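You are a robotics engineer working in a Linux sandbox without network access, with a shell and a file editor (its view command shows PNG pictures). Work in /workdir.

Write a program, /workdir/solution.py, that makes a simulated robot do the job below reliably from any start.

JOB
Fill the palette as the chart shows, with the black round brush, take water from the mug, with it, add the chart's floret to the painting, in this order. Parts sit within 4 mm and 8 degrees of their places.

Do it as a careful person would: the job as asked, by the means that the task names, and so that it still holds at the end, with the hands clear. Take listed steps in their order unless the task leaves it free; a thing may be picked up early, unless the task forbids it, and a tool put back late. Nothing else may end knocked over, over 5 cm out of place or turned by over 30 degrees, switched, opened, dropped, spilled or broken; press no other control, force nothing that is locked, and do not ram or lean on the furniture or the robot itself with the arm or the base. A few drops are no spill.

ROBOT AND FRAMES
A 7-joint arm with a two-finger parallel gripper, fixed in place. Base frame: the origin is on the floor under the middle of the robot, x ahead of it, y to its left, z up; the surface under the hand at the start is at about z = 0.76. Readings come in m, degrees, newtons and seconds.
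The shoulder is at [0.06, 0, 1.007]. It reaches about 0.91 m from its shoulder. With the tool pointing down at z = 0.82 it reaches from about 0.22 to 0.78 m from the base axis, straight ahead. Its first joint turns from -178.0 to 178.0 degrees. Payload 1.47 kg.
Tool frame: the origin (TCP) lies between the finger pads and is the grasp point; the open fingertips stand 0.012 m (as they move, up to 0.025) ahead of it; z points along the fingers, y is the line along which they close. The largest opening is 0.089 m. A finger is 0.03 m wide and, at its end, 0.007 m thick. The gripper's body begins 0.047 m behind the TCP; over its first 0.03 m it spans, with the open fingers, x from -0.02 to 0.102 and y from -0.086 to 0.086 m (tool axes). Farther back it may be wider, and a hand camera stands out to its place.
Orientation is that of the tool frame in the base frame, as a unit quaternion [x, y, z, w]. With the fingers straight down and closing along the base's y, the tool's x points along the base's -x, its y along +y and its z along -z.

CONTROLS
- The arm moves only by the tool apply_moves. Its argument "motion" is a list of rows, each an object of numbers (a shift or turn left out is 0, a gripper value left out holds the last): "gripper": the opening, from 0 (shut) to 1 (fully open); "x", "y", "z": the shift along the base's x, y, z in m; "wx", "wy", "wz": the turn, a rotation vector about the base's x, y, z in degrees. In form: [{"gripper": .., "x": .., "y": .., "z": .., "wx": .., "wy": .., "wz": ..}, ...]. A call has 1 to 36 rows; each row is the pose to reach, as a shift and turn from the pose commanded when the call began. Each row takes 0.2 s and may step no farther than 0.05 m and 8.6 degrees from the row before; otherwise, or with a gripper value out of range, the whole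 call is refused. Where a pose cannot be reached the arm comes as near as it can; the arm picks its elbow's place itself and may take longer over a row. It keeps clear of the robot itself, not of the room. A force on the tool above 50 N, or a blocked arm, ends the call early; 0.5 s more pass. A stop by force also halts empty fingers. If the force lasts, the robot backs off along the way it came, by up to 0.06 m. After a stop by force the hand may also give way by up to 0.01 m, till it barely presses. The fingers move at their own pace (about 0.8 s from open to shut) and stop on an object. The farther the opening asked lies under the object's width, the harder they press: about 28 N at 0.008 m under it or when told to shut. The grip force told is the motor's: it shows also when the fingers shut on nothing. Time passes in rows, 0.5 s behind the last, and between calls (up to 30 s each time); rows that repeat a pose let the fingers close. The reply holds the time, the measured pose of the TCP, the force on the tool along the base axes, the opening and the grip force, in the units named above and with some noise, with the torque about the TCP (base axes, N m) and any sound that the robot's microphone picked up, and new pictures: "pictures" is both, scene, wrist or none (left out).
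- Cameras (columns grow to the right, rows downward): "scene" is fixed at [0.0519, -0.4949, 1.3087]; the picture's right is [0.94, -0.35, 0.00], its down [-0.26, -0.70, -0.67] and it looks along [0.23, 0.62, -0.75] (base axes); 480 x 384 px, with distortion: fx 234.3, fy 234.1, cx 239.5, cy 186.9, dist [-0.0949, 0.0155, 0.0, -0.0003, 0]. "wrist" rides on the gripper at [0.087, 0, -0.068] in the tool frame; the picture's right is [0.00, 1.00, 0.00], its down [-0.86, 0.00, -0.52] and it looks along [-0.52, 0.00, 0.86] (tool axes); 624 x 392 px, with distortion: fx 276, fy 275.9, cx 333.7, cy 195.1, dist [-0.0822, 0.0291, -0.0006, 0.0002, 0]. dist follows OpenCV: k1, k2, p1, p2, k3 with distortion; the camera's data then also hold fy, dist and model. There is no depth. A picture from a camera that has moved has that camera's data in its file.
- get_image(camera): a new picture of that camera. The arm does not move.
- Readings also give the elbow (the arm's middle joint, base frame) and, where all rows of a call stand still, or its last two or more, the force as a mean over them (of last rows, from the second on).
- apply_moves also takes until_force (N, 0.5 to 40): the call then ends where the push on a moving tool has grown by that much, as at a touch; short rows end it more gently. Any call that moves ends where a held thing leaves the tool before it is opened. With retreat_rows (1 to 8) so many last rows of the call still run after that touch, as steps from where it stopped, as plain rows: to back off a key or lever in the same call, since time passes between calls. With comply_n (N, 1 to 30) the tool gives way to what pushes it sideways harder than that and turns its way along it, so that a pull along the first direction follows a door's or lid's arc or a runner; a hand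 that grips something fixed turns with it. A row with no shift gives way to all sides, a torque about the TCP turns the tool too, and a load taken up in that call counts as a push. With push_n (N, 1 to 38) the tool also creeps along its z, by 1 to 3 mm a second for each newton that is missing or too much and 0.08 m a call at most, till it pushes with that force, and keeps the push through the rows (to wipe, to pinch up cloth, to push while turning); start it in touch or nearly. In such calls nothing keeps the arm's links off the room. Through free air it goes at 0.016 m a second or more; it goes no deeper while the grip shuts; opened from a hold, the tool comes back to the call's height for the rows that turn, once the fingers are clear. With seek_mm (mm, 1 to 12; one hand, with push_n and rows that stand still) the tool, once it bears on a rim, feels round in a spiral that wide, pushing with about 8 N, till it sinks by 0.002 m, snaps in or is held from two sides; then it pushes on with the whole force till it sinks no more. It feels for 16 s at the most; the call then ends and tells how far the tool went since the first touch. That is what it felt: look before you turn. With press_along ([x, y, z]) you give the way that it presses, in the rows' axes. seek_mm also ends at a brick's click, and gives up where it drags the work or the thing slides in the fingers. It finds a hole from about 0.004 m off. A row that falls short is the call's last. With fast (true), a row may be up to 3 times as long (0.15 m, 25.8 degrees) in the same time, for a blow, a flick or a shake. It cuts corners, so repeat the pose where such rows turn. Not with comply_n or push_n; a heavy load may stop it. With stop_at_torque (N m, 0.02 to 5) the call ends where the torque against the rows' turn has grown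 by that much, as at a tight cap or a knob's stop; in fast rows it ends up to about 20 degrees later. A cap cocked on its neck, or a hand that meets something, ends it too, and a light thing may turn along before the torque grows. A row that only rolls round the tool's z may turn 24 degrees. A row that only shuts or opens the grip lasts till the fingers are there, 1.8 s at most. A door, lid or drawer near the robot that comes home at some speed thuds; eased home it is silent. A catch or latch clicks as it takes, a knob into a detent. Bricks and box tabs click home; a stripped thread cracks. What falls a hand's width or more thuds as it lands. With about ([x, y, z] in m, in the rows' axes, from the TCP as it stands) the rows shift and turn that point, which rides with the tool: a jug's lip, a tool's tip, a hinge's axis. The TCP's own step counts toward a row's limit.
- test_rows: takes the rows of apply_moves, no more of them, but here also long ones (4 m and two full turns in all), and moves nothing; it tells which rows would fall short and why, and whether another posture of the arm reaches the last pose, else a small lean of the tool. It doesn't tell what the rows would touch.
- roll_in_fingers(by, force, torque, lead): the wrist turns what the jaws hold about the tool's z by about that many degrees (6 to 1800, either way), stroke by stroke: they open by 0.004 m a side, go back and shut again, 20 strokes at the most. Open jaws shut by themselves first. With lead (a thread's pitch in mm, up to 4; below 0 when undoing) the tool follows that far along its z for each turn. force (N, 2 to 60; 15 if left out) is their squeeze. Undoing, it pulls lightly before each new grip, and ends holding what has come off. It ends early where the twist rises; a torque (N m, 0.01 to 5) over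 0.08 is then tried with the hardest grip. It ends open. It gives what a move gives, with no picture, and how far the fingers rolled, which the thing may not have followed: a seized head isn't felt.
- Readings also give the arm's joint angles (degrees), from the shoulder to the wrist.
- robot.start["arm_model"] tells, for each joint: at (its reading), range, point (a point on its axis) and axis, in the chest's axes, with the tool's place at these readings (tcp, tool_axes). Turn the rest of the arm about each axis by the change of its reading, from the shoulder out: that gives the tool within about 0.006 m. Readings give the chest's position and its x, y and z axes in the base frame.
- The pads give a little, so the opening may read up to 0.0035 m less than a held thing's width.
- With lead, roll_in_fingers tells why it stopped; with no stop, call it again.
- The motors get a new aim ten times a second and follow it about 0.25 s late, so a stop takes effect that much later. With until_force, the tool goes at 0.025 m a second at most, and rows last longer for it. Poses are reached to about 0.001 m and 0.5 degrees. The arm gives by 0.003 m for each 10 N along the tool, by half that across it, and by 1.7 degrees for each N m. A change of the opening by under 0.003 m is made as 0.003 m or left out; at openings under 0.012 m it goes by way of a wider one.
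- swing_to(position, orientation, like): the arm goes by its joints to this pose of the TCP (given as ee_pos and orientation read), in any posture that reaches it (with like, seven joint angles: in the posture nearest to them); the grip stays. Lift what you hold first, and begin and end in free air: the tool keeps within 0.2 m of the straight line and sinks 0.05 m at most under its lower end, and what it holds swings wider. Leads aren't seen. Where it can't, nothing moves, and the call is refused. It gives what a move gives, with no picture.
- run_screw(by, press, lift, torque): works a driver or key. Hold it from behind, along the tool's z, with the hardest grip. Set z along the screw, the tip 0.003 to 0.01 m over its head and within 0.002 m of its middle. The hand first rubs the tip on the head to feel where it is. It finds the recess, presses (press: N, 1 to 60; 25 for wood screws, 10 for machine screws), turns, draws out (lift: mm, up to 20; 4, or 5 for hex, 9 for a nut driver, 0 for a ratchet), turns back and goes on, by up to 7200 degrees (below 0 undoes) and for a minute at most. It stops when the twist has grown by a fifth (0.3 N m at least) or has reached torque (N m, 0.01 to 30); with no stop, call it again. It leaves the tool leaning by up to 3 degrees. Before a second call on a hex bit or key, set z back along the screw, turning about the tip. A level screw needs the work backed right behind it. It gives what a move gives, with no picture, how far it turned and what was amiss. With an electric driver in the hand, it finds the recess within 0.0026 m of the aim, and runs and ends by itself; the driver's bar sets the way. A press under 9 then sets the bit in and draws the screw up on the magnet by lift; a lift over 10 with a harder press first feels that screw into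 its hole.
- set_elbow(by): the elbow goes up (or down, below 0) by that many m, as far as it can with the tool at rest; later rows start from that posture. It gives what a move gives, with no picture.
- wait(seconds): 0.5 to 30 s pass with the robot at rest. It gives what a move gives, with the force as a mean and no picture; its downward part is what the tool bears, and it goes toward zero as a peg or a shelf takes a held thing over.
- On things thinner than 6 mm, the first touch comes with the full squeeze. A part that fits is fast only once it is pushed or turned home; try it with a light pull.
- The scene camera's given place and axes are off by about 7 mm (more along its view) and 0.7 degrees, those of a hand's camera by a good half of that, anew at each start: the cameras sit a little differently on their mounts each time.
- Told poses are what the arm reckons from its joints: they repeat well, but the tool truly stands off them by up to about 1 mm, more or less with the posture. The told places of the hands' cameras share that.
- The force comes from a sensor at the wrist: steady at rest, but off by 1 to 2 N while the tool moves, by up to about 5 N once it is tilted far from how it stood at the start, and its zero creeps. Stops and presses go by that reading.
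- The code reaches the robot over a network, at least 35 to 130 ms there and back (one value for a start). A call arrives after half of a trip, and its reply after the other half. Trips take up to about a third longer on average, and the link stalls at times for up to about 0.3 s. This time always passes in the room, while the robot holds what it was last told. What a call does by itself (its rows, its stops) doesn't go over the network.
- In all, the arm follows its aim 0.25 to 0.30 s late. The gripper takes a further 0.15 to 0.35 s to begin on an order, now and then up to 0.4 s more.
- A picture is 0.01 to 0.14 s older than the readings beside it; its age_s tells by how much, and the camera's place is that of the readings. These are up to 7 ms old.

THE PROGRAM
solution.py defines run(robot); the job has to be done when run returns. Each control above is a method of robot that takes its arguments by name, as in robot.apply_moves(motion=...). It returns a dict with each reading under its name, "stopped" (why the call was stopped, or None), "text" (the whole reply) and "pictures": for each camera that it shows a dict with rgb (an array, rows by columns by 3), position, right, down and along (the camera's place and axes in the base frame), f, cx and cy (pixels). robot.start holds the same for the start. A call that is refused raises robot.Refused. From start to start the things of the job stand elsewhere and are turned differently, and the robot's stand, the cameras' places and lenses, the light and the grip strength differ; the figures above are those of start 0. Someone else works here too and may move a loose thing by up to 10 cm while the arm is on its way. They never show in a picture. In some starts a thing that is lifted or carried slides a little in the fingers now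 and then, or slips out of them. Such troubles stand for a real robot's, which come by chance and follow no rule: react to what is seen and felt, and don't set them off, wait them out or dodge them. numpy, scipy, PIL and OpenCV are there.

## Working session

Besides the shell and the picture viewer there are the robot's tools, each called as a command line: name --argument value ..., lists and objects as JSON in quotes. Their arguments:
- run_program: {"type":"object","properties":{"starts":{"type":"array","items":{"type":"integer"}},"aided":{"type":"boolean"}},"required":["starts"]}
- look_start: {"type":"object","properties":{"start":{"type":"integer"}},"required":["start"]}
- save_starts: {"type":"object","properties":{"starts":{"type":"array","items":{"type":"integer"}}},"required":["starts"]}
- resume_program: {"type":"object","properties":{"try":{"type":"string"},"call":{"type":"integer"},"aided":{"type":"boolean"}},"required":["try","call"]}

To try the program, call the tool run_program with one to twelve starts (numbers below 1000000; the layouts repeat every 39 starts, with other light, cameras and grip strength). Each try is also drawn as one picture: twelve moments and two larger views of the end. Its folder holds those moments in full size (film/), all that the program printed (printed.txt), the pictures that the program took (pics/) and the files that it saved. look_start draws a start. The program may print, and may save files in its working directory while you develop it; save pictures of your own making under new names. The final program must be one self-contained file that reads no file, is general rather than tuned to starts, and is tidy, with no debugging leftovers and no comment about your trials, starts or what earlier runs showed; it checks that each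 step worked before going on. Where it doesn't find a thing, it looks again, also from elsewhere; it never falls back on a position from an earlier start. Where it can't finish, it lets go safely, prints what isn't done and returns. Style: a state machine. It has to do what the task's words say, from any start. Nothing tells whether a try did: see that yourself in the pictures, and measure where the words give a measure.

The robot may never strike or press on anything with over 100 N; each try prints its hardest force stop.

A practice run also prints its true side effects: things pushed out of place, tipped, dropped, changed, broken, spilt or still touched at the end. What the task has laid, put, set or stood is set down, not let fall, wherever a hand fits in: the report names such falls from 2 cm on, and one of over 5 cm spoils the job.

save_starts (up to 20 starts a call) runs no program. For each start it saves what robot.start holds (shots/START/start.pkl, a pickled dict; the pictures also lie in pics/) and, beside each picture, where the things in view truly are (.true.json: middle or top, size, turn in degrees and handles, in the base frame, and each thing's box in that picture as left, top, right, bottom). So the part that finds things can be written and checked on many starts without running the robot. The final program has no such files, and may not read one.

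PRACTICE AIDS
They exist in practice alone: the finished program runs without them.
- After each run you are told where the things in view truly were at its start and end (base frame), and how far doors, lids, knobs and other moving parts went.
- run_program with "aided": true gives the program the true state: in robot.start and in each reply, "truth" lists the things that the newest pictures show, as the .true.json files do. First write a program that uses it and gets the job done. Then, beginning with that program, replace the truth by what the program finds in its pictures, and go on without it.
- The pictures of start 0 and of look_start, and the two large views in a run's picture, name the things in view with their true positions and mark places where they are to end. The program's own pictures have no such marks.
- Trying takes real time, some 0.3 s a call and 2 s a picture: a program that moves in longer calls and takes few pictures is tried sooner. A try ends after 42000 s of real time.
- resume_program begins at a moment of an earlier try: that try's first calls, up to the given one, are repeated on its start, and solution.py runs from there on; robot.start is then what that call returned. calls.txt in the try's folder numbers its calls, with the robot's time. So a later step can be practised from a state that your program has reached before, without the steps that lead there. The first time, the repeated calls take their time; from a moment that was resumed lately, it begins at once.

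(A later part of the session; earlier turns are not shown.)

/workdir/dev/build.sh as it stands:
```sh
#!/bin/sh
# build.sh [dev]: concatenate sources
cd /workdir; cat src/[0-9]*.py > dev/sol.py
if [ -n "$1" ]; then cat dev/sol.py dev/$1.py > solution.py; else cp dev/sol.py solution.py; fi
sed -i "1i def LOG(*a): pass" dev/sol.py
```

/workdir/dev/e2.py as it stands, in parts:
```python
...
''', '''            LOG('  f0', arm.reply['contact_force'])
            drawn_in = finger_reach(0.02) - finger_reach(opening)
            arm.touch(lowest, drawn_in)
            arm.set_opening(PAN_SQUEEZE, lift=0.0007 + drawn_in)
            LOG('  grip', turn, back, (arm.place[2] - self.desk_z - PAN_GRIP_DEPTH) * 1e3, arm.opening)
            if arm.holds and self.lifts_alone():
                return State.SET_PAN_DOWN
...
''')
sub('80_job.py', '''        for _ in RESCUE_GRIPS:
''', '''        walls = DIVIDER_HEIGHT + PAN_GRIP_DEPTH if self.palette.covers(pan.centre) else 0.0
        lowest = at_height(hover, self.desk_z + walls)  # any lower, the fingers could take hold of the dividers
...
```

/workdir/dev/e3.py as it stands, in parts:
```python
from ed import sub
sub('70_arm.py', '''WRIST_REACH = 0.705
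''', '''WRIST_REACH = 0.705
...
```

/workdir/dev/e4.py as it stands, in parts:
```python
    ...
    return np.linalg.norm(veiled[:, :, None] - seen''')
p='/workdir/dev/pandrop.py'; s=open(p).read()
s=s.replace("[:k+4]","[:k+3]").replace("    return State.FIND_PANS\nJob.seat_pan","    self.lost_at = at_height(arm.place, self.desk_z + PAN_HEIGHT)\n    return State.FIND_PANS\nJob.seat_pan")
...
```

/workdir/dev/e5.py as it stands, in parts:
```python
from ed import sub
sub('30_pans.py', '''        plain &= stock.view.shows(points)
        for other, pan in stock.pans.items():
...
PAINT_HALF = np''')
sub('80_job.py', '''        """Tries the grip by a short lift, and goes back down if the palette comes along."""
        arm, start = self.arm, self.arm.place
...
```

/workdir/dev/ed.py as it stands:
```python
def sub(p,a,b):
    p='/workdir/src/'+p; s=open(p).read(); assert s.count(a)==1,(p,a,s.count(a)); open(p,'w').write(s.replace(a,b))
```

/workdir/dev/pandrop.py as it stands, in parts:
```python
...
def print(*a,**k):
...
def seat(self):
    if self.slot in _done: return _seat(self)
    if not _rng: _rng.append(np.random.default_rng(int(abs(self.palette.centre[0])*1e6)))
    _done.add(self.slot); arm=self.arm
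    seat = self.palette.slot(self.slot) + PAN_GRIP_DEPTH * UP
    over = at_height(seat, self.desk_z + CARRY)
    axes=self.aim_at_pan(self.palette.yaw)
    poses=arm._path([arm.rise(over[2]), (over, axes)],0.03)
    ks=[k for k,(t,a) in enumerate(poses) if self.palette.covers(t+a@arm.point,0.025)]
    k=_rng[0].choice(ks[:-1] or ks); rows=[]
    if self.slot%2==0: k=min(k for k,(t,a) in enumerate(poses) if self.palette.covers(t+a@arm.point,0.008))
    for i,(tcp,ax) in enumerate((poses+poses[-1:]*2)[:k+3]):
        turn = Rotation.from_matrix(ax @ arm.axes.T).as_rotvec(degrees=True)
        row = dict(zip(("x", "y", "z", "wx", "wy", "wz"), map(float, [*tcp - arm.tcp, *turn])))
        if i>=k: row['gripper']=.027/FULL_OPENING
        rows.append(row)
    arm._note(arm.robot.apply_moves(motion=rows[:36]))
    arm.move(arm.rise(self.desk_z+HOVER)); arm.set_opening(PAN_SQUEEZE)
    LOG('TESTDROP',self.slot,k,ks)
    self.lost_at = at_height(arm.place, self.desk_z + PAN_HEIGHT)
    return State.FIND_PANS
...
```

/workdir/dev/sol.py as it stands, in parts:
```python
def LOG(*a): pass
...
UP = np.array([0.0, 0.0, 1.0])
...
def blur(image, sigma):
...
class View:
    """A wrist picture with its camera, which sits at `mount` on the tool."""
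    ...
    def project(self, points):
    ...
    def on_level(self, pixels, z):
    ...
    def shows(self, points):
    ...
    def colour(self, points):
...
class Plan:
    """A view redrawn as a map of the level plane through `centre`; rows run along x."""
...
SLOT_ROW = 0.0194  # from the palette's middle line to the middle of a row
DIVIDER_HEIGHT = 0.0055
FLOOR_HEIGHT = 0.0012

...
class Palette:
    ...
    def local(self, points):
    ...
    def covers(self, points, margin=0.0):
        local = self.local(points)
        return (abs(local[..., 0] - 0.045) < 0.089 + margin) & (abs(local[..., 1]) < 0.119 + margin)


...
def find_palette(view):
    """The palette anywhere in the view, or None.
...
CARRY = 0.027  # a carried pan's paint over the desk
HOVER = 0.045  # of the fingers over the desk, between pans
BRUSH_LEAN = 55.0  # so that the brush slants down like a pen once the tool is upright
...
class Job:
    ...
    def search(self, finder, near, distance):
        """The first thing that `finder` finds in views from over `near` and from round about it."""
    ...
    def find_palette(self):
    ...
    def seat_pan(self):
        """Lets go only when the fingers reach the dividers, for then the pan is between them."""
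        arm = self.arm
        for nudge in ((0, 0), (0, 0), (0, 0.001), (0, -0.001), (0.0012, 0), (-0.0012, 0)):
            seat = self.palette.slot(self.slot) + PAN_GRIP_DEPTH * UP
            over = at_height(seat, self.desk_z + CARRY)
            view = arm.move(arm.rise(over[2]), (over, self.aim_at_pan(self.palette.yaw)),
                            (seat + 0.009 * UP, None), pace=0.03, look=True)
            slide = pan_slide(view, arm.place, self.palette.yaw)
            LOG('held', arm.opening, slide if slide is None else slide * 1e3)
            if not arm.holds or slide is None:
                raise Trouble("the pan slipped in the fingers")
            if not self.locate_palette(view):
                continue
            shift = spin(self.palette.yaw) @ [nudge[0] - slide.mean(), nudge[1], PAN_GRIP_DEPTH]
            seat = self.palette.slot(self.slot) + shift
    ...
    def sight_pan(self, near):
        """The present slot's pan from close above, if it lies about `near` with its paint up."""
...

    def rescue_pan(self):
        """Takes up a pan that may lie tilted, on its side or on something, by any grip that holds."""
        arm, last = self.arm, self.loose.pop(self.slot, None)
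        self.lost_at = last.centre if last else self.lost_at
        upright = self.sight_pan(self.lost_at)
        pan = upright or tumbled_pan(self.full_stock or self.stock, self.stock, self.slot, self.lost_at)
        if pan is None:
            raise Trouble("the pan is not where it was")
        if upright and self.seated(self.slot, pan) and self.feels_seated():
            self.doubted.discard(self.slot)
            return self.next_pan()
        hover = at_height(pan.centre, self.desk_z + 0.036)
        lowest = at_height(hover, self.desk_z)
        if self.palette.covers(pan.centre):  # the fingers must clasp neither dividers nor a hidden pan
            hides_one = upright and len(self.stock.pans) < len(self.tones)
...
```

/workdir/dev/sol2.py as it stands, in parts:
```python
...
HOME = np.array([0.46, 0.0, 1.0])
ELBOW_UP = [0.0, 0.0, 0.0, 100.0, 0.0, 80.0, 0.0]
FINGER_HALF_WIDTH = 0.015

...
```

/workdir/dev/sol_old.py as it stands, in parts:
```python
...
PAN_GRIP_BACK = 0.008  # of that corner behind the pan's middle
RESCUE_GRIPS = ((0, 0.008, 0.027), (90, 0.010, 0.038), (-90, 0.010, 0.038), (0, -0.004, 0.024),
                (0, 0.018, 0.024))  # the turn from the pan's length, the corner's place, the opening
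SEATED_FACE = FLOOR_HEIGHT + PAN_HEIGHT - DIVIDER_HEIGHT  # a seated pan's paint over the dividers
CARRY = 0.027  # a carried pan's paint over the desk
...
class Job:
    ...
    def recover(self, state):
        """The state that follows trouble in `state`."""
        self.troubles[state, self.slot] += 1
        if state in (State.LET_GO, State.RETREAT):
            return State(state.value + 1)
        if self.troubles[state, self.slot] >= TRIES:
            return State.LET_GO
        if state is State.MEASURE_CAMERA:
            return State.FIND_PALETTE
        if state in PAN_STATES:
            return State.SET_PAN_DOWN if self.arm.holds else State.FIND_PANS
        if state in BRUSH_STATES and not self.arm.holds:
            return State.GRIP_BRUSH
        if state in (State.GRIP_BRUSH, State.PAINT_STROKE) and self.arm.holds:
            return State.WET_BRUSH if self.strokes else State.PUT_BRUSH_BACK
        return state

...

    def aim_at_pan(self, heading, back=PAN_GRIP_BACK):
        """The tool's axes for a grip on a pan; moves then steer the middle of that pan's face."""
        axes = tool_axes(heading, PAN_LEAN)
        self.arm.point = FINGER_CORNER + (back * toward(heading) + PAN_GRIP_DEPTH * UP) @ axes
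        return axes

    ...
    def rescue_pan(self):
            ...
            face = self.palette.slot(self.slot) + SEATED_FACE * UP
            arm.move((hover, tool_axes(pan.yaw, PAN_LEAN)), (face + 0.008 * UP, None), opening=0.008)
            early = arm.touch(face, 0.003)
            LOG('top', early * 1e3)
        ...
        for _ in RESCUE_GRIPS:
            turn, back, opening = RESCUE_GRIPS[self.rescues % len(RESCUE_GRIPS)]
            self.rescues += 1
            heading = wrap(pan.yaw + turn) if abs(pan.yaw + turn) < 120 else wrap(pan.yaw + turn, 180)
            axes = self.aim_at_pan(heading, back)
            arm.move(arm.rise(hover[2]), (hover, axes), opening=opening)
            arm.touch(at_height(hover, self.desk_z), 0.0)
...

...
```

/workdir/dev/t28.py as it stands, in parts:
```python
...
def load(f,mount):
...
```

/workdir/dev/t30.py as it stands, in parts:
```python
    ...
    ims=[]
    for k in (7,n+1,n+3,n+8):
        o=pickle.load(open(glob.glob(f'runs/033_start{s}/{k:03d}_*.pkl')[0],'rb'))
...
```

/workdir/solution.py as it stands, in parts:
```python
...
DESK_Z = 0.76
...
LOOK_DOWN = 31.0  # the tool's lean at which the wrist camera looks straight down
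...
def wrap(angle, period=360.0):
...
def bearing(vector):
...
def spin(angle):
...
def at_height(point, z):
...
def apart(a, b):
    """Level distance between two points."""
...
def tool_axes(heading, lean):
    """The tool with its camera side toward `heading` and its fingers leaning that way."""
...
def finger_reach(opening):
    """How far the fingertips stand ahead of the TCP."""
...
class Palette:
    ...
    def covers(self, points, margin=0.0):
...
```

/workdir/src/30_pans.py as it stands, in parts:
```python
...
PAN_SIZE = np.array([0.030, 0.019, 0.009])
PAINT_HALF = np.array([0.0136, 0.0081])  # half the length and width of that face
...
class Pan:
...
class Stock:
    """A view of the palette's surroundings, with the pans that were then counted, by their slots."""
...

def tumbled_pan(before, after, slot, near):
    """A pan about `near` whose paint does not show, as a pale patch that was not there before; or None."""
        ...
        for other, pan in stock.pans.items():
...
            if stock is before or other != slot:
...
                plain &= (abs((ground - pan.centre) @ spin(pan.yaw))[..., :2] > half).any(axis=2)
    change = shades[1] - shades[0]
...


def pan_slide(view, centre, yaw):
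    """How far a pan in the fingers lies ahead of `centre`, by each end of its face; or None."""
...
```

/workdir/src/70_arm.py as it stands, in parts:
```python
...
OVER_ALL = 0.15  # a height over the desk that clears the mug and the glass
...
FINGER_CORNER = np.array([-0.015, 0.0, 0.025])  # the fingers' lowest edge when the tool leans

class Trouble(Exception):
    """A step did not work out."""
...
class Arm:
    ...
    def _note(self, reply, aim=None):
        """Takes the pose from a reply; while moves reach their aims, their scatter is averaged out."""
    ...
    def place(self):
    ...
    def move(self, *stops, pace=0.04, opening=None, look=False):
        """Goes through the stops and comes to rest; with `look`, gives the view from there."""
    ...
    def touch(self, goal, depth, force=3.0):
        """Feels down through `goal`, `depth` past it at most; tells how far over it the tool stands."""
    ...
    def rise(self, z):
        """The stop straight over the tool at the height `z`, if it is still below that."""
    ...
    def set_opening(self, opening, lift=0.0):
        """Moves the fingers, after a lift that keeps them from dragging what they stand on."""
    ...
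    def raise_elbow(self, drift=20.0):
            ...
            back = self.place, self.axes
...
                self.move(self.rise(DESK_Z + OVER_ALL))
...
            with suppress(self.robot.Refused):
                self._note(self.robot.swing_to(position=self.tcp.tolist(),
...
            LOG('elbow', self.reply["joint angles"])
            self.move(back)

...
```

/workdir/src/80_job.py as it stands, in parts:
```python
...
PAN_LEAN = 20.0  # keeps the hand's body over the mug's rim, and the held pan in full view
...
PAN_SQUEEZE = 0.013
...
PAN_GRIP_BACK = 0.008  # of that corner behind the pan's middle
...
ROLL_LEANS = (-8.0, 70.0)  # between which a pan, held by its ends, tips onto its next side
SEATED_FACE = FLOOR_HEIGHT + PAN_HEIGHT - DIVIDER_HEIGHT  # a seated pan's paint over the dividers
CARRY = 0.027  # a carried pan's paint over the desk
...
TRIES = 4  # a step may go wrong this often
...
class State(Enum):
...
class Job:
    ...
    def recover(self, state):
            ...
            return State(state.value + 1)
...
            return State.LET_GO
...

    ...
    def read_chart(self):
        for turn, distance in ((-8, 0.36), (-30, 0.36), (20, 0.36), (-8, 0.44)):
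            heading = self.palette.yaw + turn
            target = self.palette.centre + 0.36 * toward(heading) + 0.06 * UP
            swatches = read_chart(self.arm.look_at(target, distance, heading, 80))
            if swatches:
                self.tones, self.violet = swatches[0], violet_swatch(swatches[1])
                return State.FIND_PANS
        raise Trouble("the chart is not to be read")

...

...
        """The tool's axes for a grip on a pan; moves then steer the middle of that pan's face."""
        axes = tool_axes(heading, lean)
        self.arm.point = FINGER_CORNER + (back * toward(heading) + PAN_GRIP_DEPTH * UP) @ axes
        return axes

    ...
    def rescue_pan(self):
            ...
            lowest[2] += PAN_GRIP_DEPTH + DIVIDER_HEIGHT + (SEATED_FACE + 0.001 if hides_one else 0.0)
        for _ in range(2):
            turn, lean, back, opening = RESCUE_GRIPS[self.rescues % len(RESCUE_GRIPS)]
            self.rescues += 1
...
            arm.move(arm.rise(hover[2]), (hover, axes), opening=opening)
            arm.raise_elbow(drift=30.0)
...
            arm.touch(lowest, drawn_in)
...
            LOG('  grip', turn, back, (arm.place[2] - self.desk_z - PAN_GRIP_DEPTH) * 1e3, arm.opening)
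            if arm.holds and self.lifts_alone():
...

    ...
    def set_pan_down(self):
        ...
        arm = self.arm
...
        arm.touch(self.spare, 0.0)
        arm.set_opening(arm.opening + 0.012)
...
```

View /workdir/v/c.png

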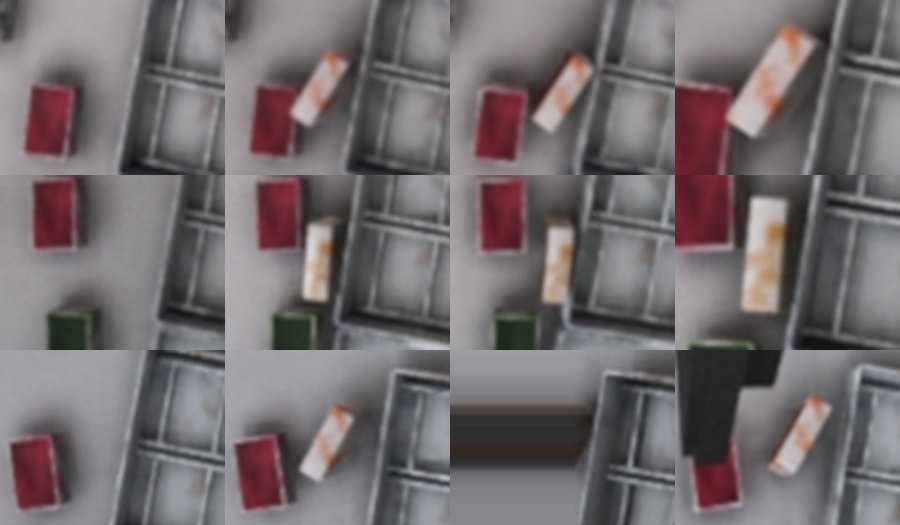

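```bash
cd /workdir && cat > dev/e6.py <<'E'
from ed import sub
sub('30_pans.py', '''            if stock is before or other != slot:
                half = PAINT_HALF + (0.004 if stock is after or stock.palette.covers(pan.centre) else 0.013)
''', '''            stayed = other in after.pans and apart(after.pans[other].centre, pan.centre) < 0.01
            if stock is before or other != slot:
                half = PAINT_HALF + (0.004 if stayed else 0.013)  # a pan's shade leaves with it
''')
sub('70_arm.py', '''ELBOW_UP = [0.0, 0.0, 0.0, 100.0, 0.0, 80.0, 0.0]
''', '''ELBOW_UP = [0.0, 0.0, 0.0, 100.0, 0.0, 80.0]  # but for the last joint, which follows the heading
''')
sub('70_arm.py', '''            self.move(self.rise(DESK_Z + OVER_ALL))
            with suppress(self.robot.Refused):
                self._note(self.robot.swing_to(position=self.tcp.tolist(), like=ELBOW_UP,
                                               orientation=self.reply["orientation"]))
''', '''            free = self.rise(DESK_Z + OVER_ALL)[0]
            self.move((free, tool_axes(bearing(free), LOOK_DOWN) if self.fell_short else None))
            with suppress(self.robot.Refused):
                self._note(self.robot.swing_to(position=self.tcp.tolist(), orientation=self.reply["orientation"],
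                                               like=ELBOW_UP + [-bearing(self.axes[:, 0])]))
''')
sub('70_arm.py', '''            free = self.rise(DESK_Z + OVER_ALL)[0]
            self.move((free, tool_axes(bearing(free), LOOK_DOWN) if self.fell_short else None))
            with suppress(self.robot.Refused):
                self._note(self.robot.swing_to(position=self.tcp.tolist(), orientation=self.reply["orientation"],
                                               like=ELBOW_UP + [-bearing(self.axes[:, 0])]))
''', '''            with suppress(Trouble):
                self.move(self.rise(DESK_Z + OVER_ALL))
            if self.reply["stopped"] or self.place[2] < DESK_Z + OVER_ALL - 0.04:
                raise Trouble("the hand does not get up into free air")
            with suppress(self.robot.Refused):
                self._note(self.robot.swing_to(position=self.tcp.tolist(),
                                               orientation=self.reply["orientation"],
                                               like=ELBOW_UP + [-bearing(self.axes[:, 0])]))
''')
sub('80_job.py', '''RESCUE_GRIPS = ((0, 0.008, 0.027), (90, 0.010, 0.038), (-90, 0.010, 0.038), (0, -0.004, 0.024),
                (0, 0.018, 0.024))  # the turn from the pan's length, the corner's place, the opening
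''', '''RESCUE_GRIPS = (  # the turn from the pan's length, the lean, the place of that corner, the opening
    (0, 20, 0.008, 0.027), (90, 2, 0.015, 0.036), (0, 20, -0.004, 0.024), (90, 20, 0.006, 0.040),
    (0, 2, 0.015, 0.032))
''')
sub('80_job.py', '''    def aim_at_pan(self, heading, back=PAN_GRIP_BACK):''', '''    def aim_at_pan(self, heading, lean=PAN_LEAN, back=PAN_GRIP_BACK):''')
sub('80_job.py', '''        axes = tool_axes(heading, PAN_LEAN)
        self.arm.point = FINGER''', '''        axes = tool_axes(heading, lean)
        self.arm.point = FINGER''')
sub('80_job.py', '''            turn, back, opening = RESCUE_GRIPS''', '''            turn, lean, back, opening = RESCUE_GRIPS''')
sub('80_job.py', '''            heading = wrap(pan.yaw + turn) if abs(pan.yaw + turn) < 120 else wrap(pan.yaw + turn, 180)
            axes = self.aim_at_pan(heading, back)
''', '''            axes = self.aim_at_pan(wrap(pan.yaw + turn, 180), lean, back)
''')
sub('80_job.py', '''        for _ in RESCUE_GRIPS:
''', '''        for _ in range(2):
''')
sub('80_job.py', '''            arm.set_opening(PAN_SQUEEZE if upright else 0.0, lift=0.0007 + drawn_in)
''', '''            squeeze = PAN_SIZE[0 if turn else 1 if upright else 2] - 0.003
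            arm.set_opening(squeeze, lift=0.0004 + drawn_in)
''')
sub('80_job.py', '''            drawn_in = finger_reach(0.02) - finger_reach(opening)
            arm.touch(lowest, drawn_in)
            squeeze = PAN_SIZE[0 if turn else 1 if upright else 2] - 0.003
            arm.set_opening(squeeze, lift=0.0004 + drawn_in)
''', '''            squeeze = PAN_SIZE[0 if turn else 1 if upright else 2] - 0.004
            drawn_in = finger_reach(squeeze) - finger_reach(opening)
            arm.touch(lowest, drawn_in)
            arm.set_opening(squeeze, lift=0.0005 + drawn_in)
''')
sub('80_job.py', '''        heading = self.palette.yaw
        if arm.opening > 0.025:
            heading += np.copysign(90, bearing(arm.axes[:, 0]))
        over = at_height(self.spare, max(arm.place[2] + 0.014, self.desk_z + CARRY))
        arm.move(arm.rise(over[2]), (over, tool_axes(heading, PAN_LEAN)), pace=0.03)
''', '''        length = arm.axes[:, 1 if arm.opening > PAN_SIZE[:2].mean() else 0]
        axes = spin(wrap(self.palette.yaw - bearing(length), 180)) @ arm.axes
        over = at_height(self.spare, max(arm.place[2] + 0.012, self.desk_z + CARRY))
        arm.move(arm.rise(over[2]), (over, axes), pace=0.03)
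''')
sub('80_job.py', '''        if self.troubles[state, self.slot] >= TRIES:''', '''        if self.troubles[state, self.slot] >= TRIES * (2 if state is State.RESCUE_PAN else 1):''')
E
python3 dev/e6.py && sh dev/build.sh pandrop && python3 -m py_compile solution.py
```

```text
(no output)
```

run_program --starts '[108,1,5,12]' --aided true

```text
start 108: the program ran to its end; ended at 642 s after 278 calls; force stops 0; side effects: none; picture: runs/034_start108/film.png
truly, at the start (base frame, m): lemon yellow paint pan middle [0.512, 0.164, 0.764], turned -80.0 degrees; yellow ochre paint pan middle [0.523, -0.219, 0.764], turned -85.0 degrees; orange paint pan middle [0.473, -0.23, 0.764], turned -86.0 degrees; scarlet paint pan middle [0.602, 0.208, 0.764], turned -86.0 degrees; rose paint pan middle [0.524, -0.151, 0.764], turned -97.0 degrees; violet paint pan middle [0.594, 0.154, 0.764], turned -94.0 degrees; ultramarine paint pan middle [0.57, -0.223, 0.764], turned -87.0 degrees; turquoise paint pan middle [0.437, 0.207, 0.764], turned -95.0 degrees; sap green paint pan middle [0.578, -0.167, 0.764], turned -100.0 degrees; burnt sienna paint pan middle [0.451, 0.161, 0.764], turned -76.0 degrees; blue grey paint pan middle [0.526, 0.2, 0.764], turned -89.0 degrees; lamp black paint pan middle [0.477, -0.18, 0.764], turned -97.0 degrees; black round brush middle [0.705, -0.056, 0.774], turned -57.0 degrees; marbled mug middle [0.722, -0.247, 0.812], turned -91.0 degrees; begun flower painting middle [0.749, -0.003, 0.769], its own corners [[0.678, 0.075, 0.769], [0.651, -0.041, 0.769], [0.821, -0.081, 0.769], [0.848, 0.035, 0.769]], 100% lying open; folding palette middle [0.524, 0.003, 0.766], turned -101.0 degrees
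truly, at the end (base frame, m): lemon yellow paint pan middle [0.534, 0.105, 0.773], turned -12.0 degrees; yellow ochre paint pan middle [0.523, -0.219, 0.764], turned -85.0 degrees; orange paint pan middle [0.473, -0.23, 0.764], turned -86.0 degrees; scarlet paint pan middle [0.602, 0.208, 0.764], turned -86.0 degrees; rose paint pan middle [0.524, -0.151, 0.764], turned -97.0 degrees; violet paint pan middle [0.594, 0.154, 0.764], turned -94.0 degrees; ultramarine paint pan middle [0.57, -0.223, 0.764], turned -87.0 degrees; turquoise paint pan middle [0.437, 0.207, 0.764], turned -95.0 degrees; sap green paint pan middle [0.578, -0.167, 0.764], turned -100.0 degrees; burnt sienna paint pan middle [0.451, 0.161, 0.764], turned -76.0 degrees; blue grey paint pan middle [0.526, 0.2, 0.764], turned -89.0 degrees; lamp black paint pan middle [0.477, -0.18, 0.764], turned -97.0 degrees; black round brush middle [0.706, -0.057, 0.774], turned -54.0 degrees; marbled mug middle [0.722, -0.247, 0.812], turned -91.0 degrees; begun flower painting middle [0.749, -0.003, 0.769], its own corners [[0.678, 0.075, 0.769], [0.651, -0.041, 0.769], [0.821, -0.081, 0.769], [0.848, 0.035, 0.769]], 100% lying open; folding palette middle [0.526, 0.003, 0.766], turned -102.0 degrees
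truly, parts that move: palette lid turns from 0 (shut) to 180 (open) degrees: 180 at the start, 180 to 180 on the way, 180 at the end
[18] RESCUE_PAN: the pan is not to be gripped
[26] RESCUE_PAN: the pan is not to be gripped
[34] RESCUE_PAN: the pan is not to be gripped
[42] RESCUE_PAN: the pan is not to be gripped
[50] RESCUE_PAN: the pan is not to be gripped
[58] RESCUE_PAN: the pan is not to be gripped
[66] RESCUE_PAN: the pan is not to be gripped
[78] RESCUE_PAN: the pan is not to be gripped
[78] Not done: filling the palette, taking water from the mug, painting the floret.

start 1: the program ran to its end; ended at 716 s after 294 calls; force stops 0; side effects: none; picture: runs/034_start1/film.png
truly, at the start (base frame, m): lemon yellow paint pan middle [0.579, 0.175, 0.764], turned -90.0 degrees; yellow ochre paint pan middle [0.558, -0.224, 0.764], turned -112.0 degrees; orange paint pan middle [0.5, -0.247, 0.764], turned -119.0 degrees; scarlet paint pan middle [0.641, 0.211, 0.764], turned -95.0 degrees; rose paint pan middle [0.552, -0.165, 0.764], turned -89.0 degrees; violet paint pan middle [0.631, 0.171, 0.764], turned -89.0 degrees; ultramarine paint pan middle [0.619, -0.24, 0.764], turned -105.0 degrees; turquoise paint pan middle [0.478, 0.232, 0.764], turned -74.0 degrees; sap green paint pan middle [0.607, -0.16, 0.764], turned -92.0 degrees; burnt sienna paint pan middle [0.483, 0.181, 0.764], turned -95.0 degrees; blue grey paint pan middle [0.558, 0.218, 0.764], turned -99.0 degrees; lamp black paint pan middle [0.483, -0.163, 0.764], turned -84.0 degrees; black round brush middle [0.755, -0.056, 0.774], turned -57.0 degrees; marbled mug middle [0.765, -0.218, 0.812], turned -98.0 degrees; begun flower painting middle [0.799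, -0.003, 0.769], its own corners [[0.728, 0.075, 0.769], [0.701, -0.041, 0.769], [0.871, -0.081, 0.769], [0.898, 0.035, 0.769]], 100% lying open; eraser middle [0.58, 0.27, 0.766], turned -20.0 degrees
truly, at the end (base frame, m): lemon yellow paint pan middle [0.615, 0.087, 0.766], turned -97.0 degrees; yellow ochre paint pan middle [0.591, -0.136, 0.764], turned -98.0 degrees; orange paint pan middle [0.5, -0.247, 0.764], turned -119.0 degrees; scarlet paint pan middle [0.641, 0.211, 0.764], turned -95.0 degrees; rose paint pan middle [0.552, -0.165, 0.764], turned -89.0 degrees; violet paint pan middle [0.631, 0.171, 0.764], turned -89.0 degrees; ultramarine paint pan middle [0.619, -0.24, 0.764], turned -105.0 degrees; turquoise paint pan middle [0.478, 0.232, 0.764], turned -74.0 degrees; sap green paint pan middle [0.668, -0.233, 0.764], turned -90.0 degrees; burnt sienna paint pan middle [0.483, 0.181, 0.764], turned -95.0 degrees; blue grey paint pan middle [0.558, 0.218, 0.764], turned -99.0 degrees; lamp black paint pan middle [0.483, -0.163, 0.764], turned -84.0 degrees; black round brush middle [0.757, -0.056, 0.774], turned -52.0 degrees; marbled mug middle [0.765, -0.218, 0.812], turned -98.0 degrees; begun flower painting middle [0.799, -0.003, 0.769], its own corners [[0.728, 0.075, 0.769], [0.701, -0.041, 0.769], [0.871, -0.081, 0.769], [0.898, 0.035, 0.769]], 100% lying open; dark red round brush middle [0.734, -0.165, 0.783], turned -56.0 degrees
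truly, parts that move: palette lid turns from 0 (shut) to 180 (open) degrees: 180 at the start, 180 to 180 on the way, 180 at the end
[16] RESCUE_PAN: the pan is not to be gripped
[41] RESCUE_PAN: the pan is not to be gripped
[47] RESCUE_PAN: the pan is not to be gripped
[55] RESCUE_PAN: the pan is not to be gripped
[61] RESCUE_PAN: the pan is not to be gripped
[67] RESCUE_PAN: the pan is not to be gripped
[73] RESCUE_PAN: the pan is not to be gripped
[77] RESCUE_PAN: the pan is not to be gripped
[83] RESCUE_PAN: the pan is not to be gripped
[83] Not done: filling the palette, taking water from the mug, painting the floret.

start 5: the program ran to its end; ended at 951 s after 432 calls; force stops 0; side effects: none; picture: runs/034_start5/film.png
truly, at the start (base frame, m): lemon yellow paint pan middle [0.505, 0.212, 0.764], turned -64.0 degrees; yellow ochre paint pan middle [0.523, -0.177, 0.764], turned -96.0 degrees; orange paint pan middle [0.438, -0.185, 0.764], turned -95.0 degrees; scarlet paint pan middle [0.563, 0.251, 0.764], turned -89.0 degrees; rose paint pan middle [0.513, -0.104, 0.764], turned -82.0 degrees; violet paint pan middle [0.571, 0.212, 0.764], turned -93.0 degrees; ultramarine paint pan middle [0.576, -0.164, 0.764], turned -92.0 degrees; turquoise paint pan middle [0.433, 0.285, 0.764], turned -88.0 degrees; sap green paint pan middle [0.566, -0.115, 0.764], turned -95.0 degrees; burnt sienna paint pan middle [0.455, 0.223, 0.764], turned -93.0 degrees; blue grey paint pan middle [0.491, 0.271, 0.764], turned -92.0 degrees; lamp black paint pan middle [0.426, -0.129, 0.764], turned -91.0 degrees; black round brush middle [0.705, -0.006, 0.774], turned -57.0 degrees; marbled mug middle [0.711, -0.168, 0.812], turned -93.0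 degrees; begun flower painting middle [0.75, 0.047, 0.769], its own corners [[0.678, 0.125, 0.769], [0.651, 0.009, 0.769], [0.821, -0.031, 0.769], [0.848, 0.085, 0.769]], 100% lying open; blotting cloth middle [0.538, -0.337, 0.763], its own corners [[0.446, -0.258, 0.763], [0.458, -0.425, 0.763], [0.625, -0.414, 0.766], [0.613, -0.248, 0.763]], 100% lying open
truly, at the end (base frame, m): lemon yellow paint pan middle [0.569, 0.164, 0.766], turned -101.0 degrees; yellow ochre paint pan middle [0.561, 0.127, 0.766], turned -103.0 degrees; orange paint pan middle [0.555, 0.088, 0.766], turned -100.0 degrees; scarlet paint pan middle [0.548, 0.05, 0.766], turned -101.0 degrees; rose paint pan middle [0.521, -0.07, 0.769], turned 39.0 degrees; violet paint pan middle [0.656, 0.222, 0.764], turned -93.0 degrees; ultramarine paint pan middle [0.576, -0.164, 0.764], turned -92.0 degrees; turquoise paint pan middle [0.433, 0.285, 0.764], turned -88.0 degrees; sap green paint pan middle [0.566, -0.115, 0.764], turned -95.0 degrees; burnt sienna paint pan middle [0.455, 0.223, 0.764], turned -93.0 degrees; blue grey paint pan middle [0.491, 0.271, 0.764], turned -92.0 degrees; lamp black paint pan middle [0.426, -0.129, 0.764], turned -91.0 degrees; black round brush middle [0.705, -0.007, 0.774], turned -58.0 degrees; marbled mug middle [0.711, -0.168, 0.812], turned -93.0 degrees; begun flower painting middle [0.749, 0.047, 0.769], its own corners [[0.678, 0.125, 0.769], [0.651, 0.009, 0.769], [0.821, -0.031, 0.769], [0.848, 0.085, 0.769]], 100% lying open; dark red round brush middle [0.676, -0.118, 0.783], turned -51.0 degrees
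truly, parts that move: palette lid turns from 0 (shut) to 180 (open) degrees: 180 at the start, 180 to 180 on the way, 180 at the end
[75] RESCUE_PAN: the pan is not to be gripped
[83] RESCUE_PAN: the pan is not to be gripped
[91] RESCUE_PAN: the pan is not to be gripped
[99] RESCUE_PAN: the pan is not to be gripped
[107] RESCUE_PAN: the pan is not to be gripped
[115] RESCUE_PAN: the pan is not to be gripped
[123] RESCUE_PAN: the pan is not to be gripped
[131] RESCUE_PAN: the pan is not to be gripped
[131] Not done: filling the palette, taking water from the mug, painting the floret.

start 12: the program ran to its end; ended at 318 s after 135 calls; force stops 0; side effects: none; picture: runs/034_start12/film.png
truly, at the start (base frame, m): lemon yellow paint pan middle [0.55, 0.226, 0.764], turned -81.0 degrees; yellow ochre paint pan middle [0.564, -0.167, 0.764], turned -88.0 degrees; orange paint pan middle [0.477, -0.18, 0.764], turned -63.0 degrees; scarlet paint pan middle [0.62, 0.271, 0.764], turned -94.0 degrees; rose paint pan middle [0.57, -0.123, 0.764], turned -89.0 degrees; violet paint pan middle [0.615, 0.233, 0.764], turned -102.0 degrees; ultramarine paint pan middle [0.641, -0.158, 0.764], turned -84.0 degrees; turquoise paint pan middle [0.491, 0.276, 0.764], turned -83.0 degrees; sap green paint pan middle [0.644, -0.115, 0.764], turned -95.0 degrees; burnt sienna paint pan middle [0.495, 0.208, 0.764], turned -92.0 degrees; blue grey paint pan middle [0.559, 0.265, 0.764], turned -92.0 degrees; lamp black paint pan middle [0.479, -0.125, 0.764], turned -112.0 degrees; black round brush middle [0.755, -0.006, 0.774], turned -57.0 degrees; marbled mug middle [0.791, -0.185, 0.812], turned -94.0 degrees; begun flower painting middle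 [0.799, 0.047, 0.769], its own corners [[0.728, 0.125, 0.769], [0.701, 0.01, 0.769], [0.871, -0.031, 0.769], [0.898, 0.085, 0.769]], 100% lying open; blotting cloth middle [0.588, -0.337, 0.763], its own corners [[0.496, -0.258, 0.763], [0.509, -0.425, 0.763], [0.675, -0.414, 0.766], [0.663, -0.247, 0.763]], 100% lying open
truly, at the end (base frame, m): lemon yellow paint pan middle [0.603, 0.178, 0.769], turned 58.0 degrees; yellow ochre paint pan middle [0.564, -0.167, 0.764], turned -88.0 degrees; orange paint pan middle [0.477, -0.18, 0.764], turned -63.0 degrees; scarlet paint pan middle [0.62, 0.271, 0.764], turned -94.0 degrees; rose paint pan middle [0.57, -0.123, 0.764], turned -89.0 degrees; violet paint pan middle [0.615, 0.233, 0.764], turned -102.0 degrees; ultramarine paint pan middle [0.641, -0.158, 0.764], turned -84.0 degrees; turquoise paint pan middle [0.491, 0.276, 0.764], turned -83.0 degrees; sap green paint pan middle [0.644, -0.115, 0.764], turned -95.0 degrees; burnt sienna paint pan middle [0.495, 0.208, 0.764], turned -92.0 degrees; blue grey paint pan middle [0.559, 0.265, 0.764], turned -92.0 degrees; lamp black paint pan middle [0.479, -0.125, 0.764], turned -112.0 degrees; black round brush middle [0.755, -0.006, 0.774], turned -57.0 degrees; marbled mug middle [0.791, -0.185, 0.812], turned -94.0 degrees; begun flower painting middle [0.799, 0.047, 0.769], its own corners [[0.728, 0.125, 0.769], [0.701, 0.01, 0.769], [0.871, -0.031, 0.769], [0.898, 0.085, 0.769]], 100% lying open; folding palette middle [0.574, 0.053, 0.766], turned -101.0 degrees
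truly, parts that move: palette lid turns from 0 (shut) to 180 (open) degrees: 180 at the start, 180 to 180 on the way, 180 at the end
[16] RESCUE_PAN: the pan is not where it was
[24] RESCUE_PAN: the pan is not where it was
[32] RESCUE_PAN: the pan is not where it was
[40] RESCUE_PAN: the pan is not where it was
[48] RESCUE_PAN: the pan is not where it was
[54] RESCUE_PAN: the pan is not where it was
[62] RESCUE_PAN: the pan is not where it was
[70] RESCUE_PAN: the pan is not where it was
[78] RESCUE_PAN: the pan is not where it was
[86] RESCUE_PAN: the pan is not where it was
[86] Not done: filling the palette, taking water from the mug, painting the floret.
```

```bash
cd /workdir; f(){ grep -vE "pans |held |MARK|seat|touch|fing|cal |share|elbow|PRINT" $1 | sed -E 's/([0-9]\.[0-9]{3})[0-9]+/\1/g; s/array//g; s/  +/ /g' | cut -c1-90; }; f runs/034_start108/log.txt | grep -A14 "TESTDROP 0"; f runs/034_start1/log.txt | grep -A12 "TESTDROP 1";  f runs/034_start5/log.txt | grep -A10 "TESTDROP 4"; f runs/034_start12/log.txt | grep -A4 "TESTDROP 0"; sed -i 's/^T=.*/T={108:[0.534,0.105,0.773],1:[0.591,-0.136,0.764],5:[0.521,-0.07,0.769],12:[0.603,0.178,0.769]}/; s/033_/034_/g; s/n+1,n+3,n+8/n+1,n+8/; s/2\.5/2/g' dev/t30.py; python3 dev/t30.py
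```

```text
[10,37] TESTDROP 0 2 [1, 2, 3]
[18,48] sight 0 1 {}
[18,48] TRUE [('lemon yel', [0.545, 0.096, 0.775], -16.0, 90)] [561.02 93.45 768.91]
[18,48] tumbled 0.106 [550.18 100.62 774.71]
[18,55] grip 0 0.008 24.266 0.003
[18,60] grip 90 0.015 6.104 0.026
[26,81] sight 0 0 {}
[26,81] TRUE [('lemon yel', [0.546, 0.095, 0.775], -46.0, 90)] [561.02 93.45 768.91]
[26,81] tumbled 0.099 [553.31 101.04 774.71]
[26,88] grip 0 -0.004 12.460 0.004
[26,96] grip 90 0.006 6.146 0.026
[34,117] sight 0 1 {}
[34,117] TRUE [('lemon yel', [0.544, 0.097, 0.775], -25.0, 90)] [561.02 93.45 768.91]
[34,117] tumbled 0.101 [549.39 101.8 774.71]
[34,124] grip 0 0.015 23.778 0.004
[31,111] TESTDROP 1 4 [4, 5, 6, 7, 8, 9, 10]
[39,128] sight 1 1 (([ 574.05, -126.37, 772.63]), -8.393)
[39,128] TRUE [('yellow oc', [0.575, -0.123, 0.77], -98.0, 41)] [ 573.97 -124.3 768.63]
[39,132] grip 0 0.008 3.487 0.020
[41,134] lift [-0.5, -0.1, -1.8] [581.41 0.87 766.2 ] None
[41,140] grip 90 0.015 12.117 0.026
[45,151] sight 1 1 (([ 573.97, -125.89, 772.63]), -9.077)
[45,151] TRUE [] [ 572.83 -126.68 768.63]
[45,155] grip 0 -0.004 3.181 0.020
[47,157] lift [-1.1, 0.1, -1.7] [582.49 1.6 766.06] None
[47,163] grip 90 0.006 8.750 0.025
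[51,174] sight 1 1 (([ 584.79, -127.8 , 772.63]), -7.348)
[51,174] TRUE [] [ 584.45 -127.05 768.63]
[66,196] TESTDROP 4 2 [1, 2, 3, 4]
[75,214] sight 4 0 {}
[75,214] TRUE [('rose pain', [0.522, -0.069, 0.769], 150.0, 90)] [534.66 -10.99 768.78]
[75,214] tumbled 0.148 [564.12 -78.94 774.58]
[75,221] grip 0 0.008 8.095 0.004
[75,226] grip 90 0.015 11.214 0.026
[83,244] sight 4 0 {}
[83,244] TRUE [('rose pain', [0.522, -0.069, 0.769], 44.0, 90)] [534.66 -10.99 768.78]
[83,244] tumbled 0.149 [565.26 -74.84 774.58]
[83,248] grip 0 -0.004 8.105 0.004
[83,256] grip 90 0.006 7.498 0.026
[10,31] TESTDROP 0 3 [2, 3, 4]
[16,43] sight 11 0 {}
[16,43] TRUE [('lemon yel', [0.603, 0.178, 0.769], 58.0, 90)] [582.41 -63.48 768.78]
[16,43] tumbled 0.025 [592.82 -20.68 774.58]
[24,51] sight 0 0 {}
```

View /workdir/v/c.png

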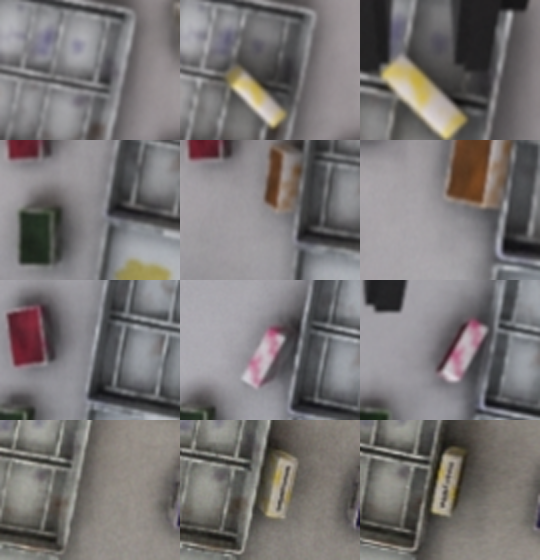

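```bash
cd /workdir && cat > dev/t31.py <<'E'
import pickle,glob,re,cv2,numpy as np
import sol
from sol import *
np.set_printoptions(suppress=True,precision=1)
d='runs/034_start5'; log=open(d+'/log.txt').read()
mount=np.array(re.search(r'cal \[([^\]]*)\]',log).group(1).split(),float)/1e3
ns=[int(n) for n in re.findall(r'\[(\d+),\d+\] pans 1 ',log) if int(n)<75][-2:]
ims=[]
for n in ns:
    o=pickle.load(open(glob.glob(f'{d}/{n:03d}_*.pkl')[0],'rb')); v=View(o,mount); p=find_palette(v)
    print(n,p.centre*1e3,p.yaw,v.eye*1e3)
    ims.append(Plan(v,np.array([.54,-.06,.7745]),(.08,.1),.001).rgb[...,::-1])
cv2.imwrite('v/c.png',cv2.resize(np.hstack(ims).astype(np.uint8),None,fx=1.6,fy=1.6))
E
python3 dev/t31.py; grep -E "^\[6[3-9]," runs/034_start5/log.txt | cut -c1-100
```

```text
60 [525.5  49.7 766.2] -10.390270968620968 [ 466.3   60.7 1045.5]
68 [530.5  64.2 766. ] -11.102831645184551 [ 447.4   63.6 1109.4]
[63,180] touch 3 -2.1993361654605303
[64,183] held 0.0188 [ 0.22 -0.67]
[64,183] share 0.85
[64,184] MARK [539.37  27.58 794.2 ]
[64,185] seat [-0.01 -0.03 -0.64]
[65,188] share 0.83
[65,188] seated [ 0.62 -0.31  0.  ] [526.2   49.43 765.58]
[66,191] touch 4 -2.20902491160202
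[66,196] TESTDROP 4 2 [1, 2, 3, 4]
[67,197] share 0.78
[68,198] share 0.65
[68,198] pans 1 10 {4, 5} [6, 7, 8, 9, 10, 11]
[69,199] pans 2 11 {4} [5, 6, 7, 8, 9, 10, 11]
[69,201] elbow [-1.1, -16.4, 37.3, 144.1, -20.0, 25.3, 53.4]
```

View /workdir/v/c.png

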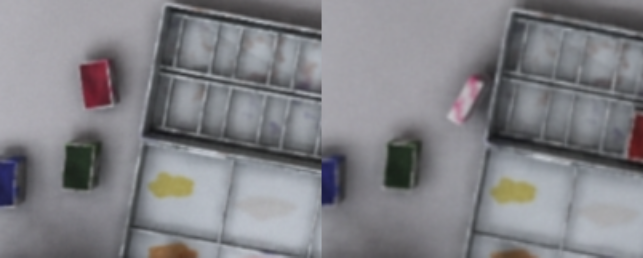

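```bash
cd /workdir && cat > dev/e7.py <<'E'
from ed import sub
s=open('/workdir/src/30_pans.py').read()
a=s.index('def tumbled_pan('); b=s.index('def pan_slide(')
sub('30_pans.py', s[a:b], '''def paling(before, after, points):
    """How much paler a map of points shows than it did before, though the palette may have shifted."""
    shifted = before.palette.place(after.palette.local(points))
    now, on_palette, on_desk = (blur(np.log(stock.view.colour(places) + 30), 1.0)
                                for stock, places in ((after, points), (before, shifted), (before, points)))
    covered = after.palette.covers(points)[..., None]
    change = now - np.where(covered, on_palette, np.maximum(on_palette, on_desk))
    change = (change - np.median(change, axis=(0, 1))).max(axis=2)
    return np.clip(change - 0.03, 0, 0.25) * before.view.shows(points) * after.view.shows(points)


def tumbled_pan(before, after, slot, near):
    """A pan about `near` whose paint does not show, as a pale patch that was not there before; or None."""
    points = Plan(after.view, at_height(near, after.palette.centre[2] + 0.009), (0.07, 0.09), 0.001).points
    patch = paling(before, after, points)
    for stock in (before, after):
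        ground = stock.view.on_level(stock.view.project(points), stock.palette.centre[2])
        for other, pan in stock.pans.items():
            stayed = other in after.pans and apart(after.pans[other].centre, pan.centre) < 0.01
            half = PAINT_HALF + (0.004 if stayed else 0.013)  # a pan's shade leaves with it
            if stock is before or other != slot:
                patch *= (abs((ground - pan.centre) @ spin(pan.yaw))[..., :2] > half).any(axis=2)
    score = ndimage.gaussian_filter(patch, (9, 6), mode="constant")
    LOG('tumbled', score.max(), points.reshape(-1, 3)[score.argmax()] * 1e3)
    if score.max() < 0.045:
        return None
    close = np.linalg.norm(points - points.reshape(-1, 3)[score.argmax()], axis=2) < 0.018
    spread = np.cov(points[close][:, :2].T, aweights=patch[close] ** 2)
    return Pan(np.average(points[close], axis=0, weights=patch[close] ** 2),
               wrap(bearing(np.linalg.eigh(spread)[1][:, 1]), 180), np.ones(3))


''')
sub('80_job.py', '''        self.lost_at = last.centre if last else self.lost_at
        upright = self.sight_pan(self.lost_at)
        pan = upright or tumbled_pan(self.full_stock or self.stock, self.stock, self.slot, self.lost_at)
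''', '''        near = last.centre if last else self.lost_at
        upright = self.sight_pan(near)
        pan = upright or tumbled_pan(self.full_stock or self.stock, self.stock, self.slot, near)
''')
sub('80_job.py', '''            axes = self.aim_at_pan(wrap(pan.yaw + turn, 180), lean, back)
''', '''            axes = self.aim_at_pan(self.rescue_heading(pan, turn), lean, back)
''')
sub('80_job.py', '''    def rescue_pan(self):
''', '''    def rescue_heading(self, pan, turn):
        """A heading `turn` from the pan's length; where the arm has the choice, away from an end wall."""
        heading, y = wrap(pan.yaw + turn, 180), self.palette.local(pan.centre)[1]
        away = y - np.copysign(HALF_LENGTH, y)
        return wrap(heading + 180) if abs(heading) > 65 and heading * away < 0 else heading

    def rescue_pan(self):
''')
sub('20_palette.py', '''DIVIDER_HEIGHT = 0.0055
''', '''HALF_LENGTH = 0.119
DIVIDER_HEIGHT = 0.0055
''')
sub('20_palette.py', '< 0.119 + margin)', '< HALF_LENGTH + margin)')
sub('80_job.py', '''    (0, 20, 0.008, 0.027), (90, 2, 0.015, 0.036), (0, 20, -0.004, 0.024), (90, 20, 0.006, 0.040),
    (0, 2, 0.015, 0.032))''', '''    (0, 20, 0.008, 0.027), (90, 8, 0.004, 0.038), (0, 20, -0.004, 0.024), (90, 2, 0.015, 0.035),
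    (0, 2, 0.015, 0.034), (90, 20, 0.002, 0.044))''')
sub('80_job.py', '''(seat + 0.009 * UP, None), pace=0.03, look=True)''', '''(seat + 0.009 * UP, None), pace=CARRY_PACE, look=True)''')
sub('80_job.py', '''(over, axes), pace=0.03)''', '''(over, axes), pace=CARRY_PACE)''')
sub('80_job.py', '''HOVER = 0.045''', '''CARRY_PACE = 0.015  # a row; gently, so that a pan that slips is not bowled over
HOVER = 0.045''')
p='/workdir/dev/pandrop.py'; s=open(p).read()
s=s.replace("(over, axes)],0.03)","(over, axes)],CARRY_PACE)").replace("    if self.slot%2==0:","    if 0:")
open(p,'w').write(s)
E
python3 dev/e7.py && sh dev/build.sh pandrop && python3 -m py_compile solution.py
cat > dev/t32.py <<'E'
import pickle,numpy as np
from sol import *
np.set_printoptions(suppress=True,precision=0)
out=[]
for d,ref,now,t in pickle.load(open('v/cases.pkl','rb')):
    c=np.array(t['centre']); B=dict(enumerate(ref[2])); A={}
    for i,p in enumerate(now[2]):
        if apart(p.centre,c)>.009: A[next((k for k,q in B.items() if apart(q.centre,p.centre)<.01),50+i)]=p
    p=tumbled_pan(Stock(ref[0],ref[1],B),Stock(now[0],now[1],A),99,c+[.01,.02*np.sign(ref[1].centre[1]-c[1]),0])
    out.append(p and f'{(p.centre-c)[:2]*1e3} {p.yaw:.0f}')
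print(out)
E
python3 dev/t32.py
```

```text
['[4. 2.] 21', '[4. 2.] -37', '[ 8. -2.] -15', '[ 9. -3.] -18', '[ 2. -0.] -13', '[-1.  1.] 10', '[ 4. -1.] -14', '[-2.  1.] 20', '[3. 1.] -29', '[-1. -0.] 67', '[ 15. -48.] -4', '[ 3. -1.] 2', '[10. -2.] -89']
```

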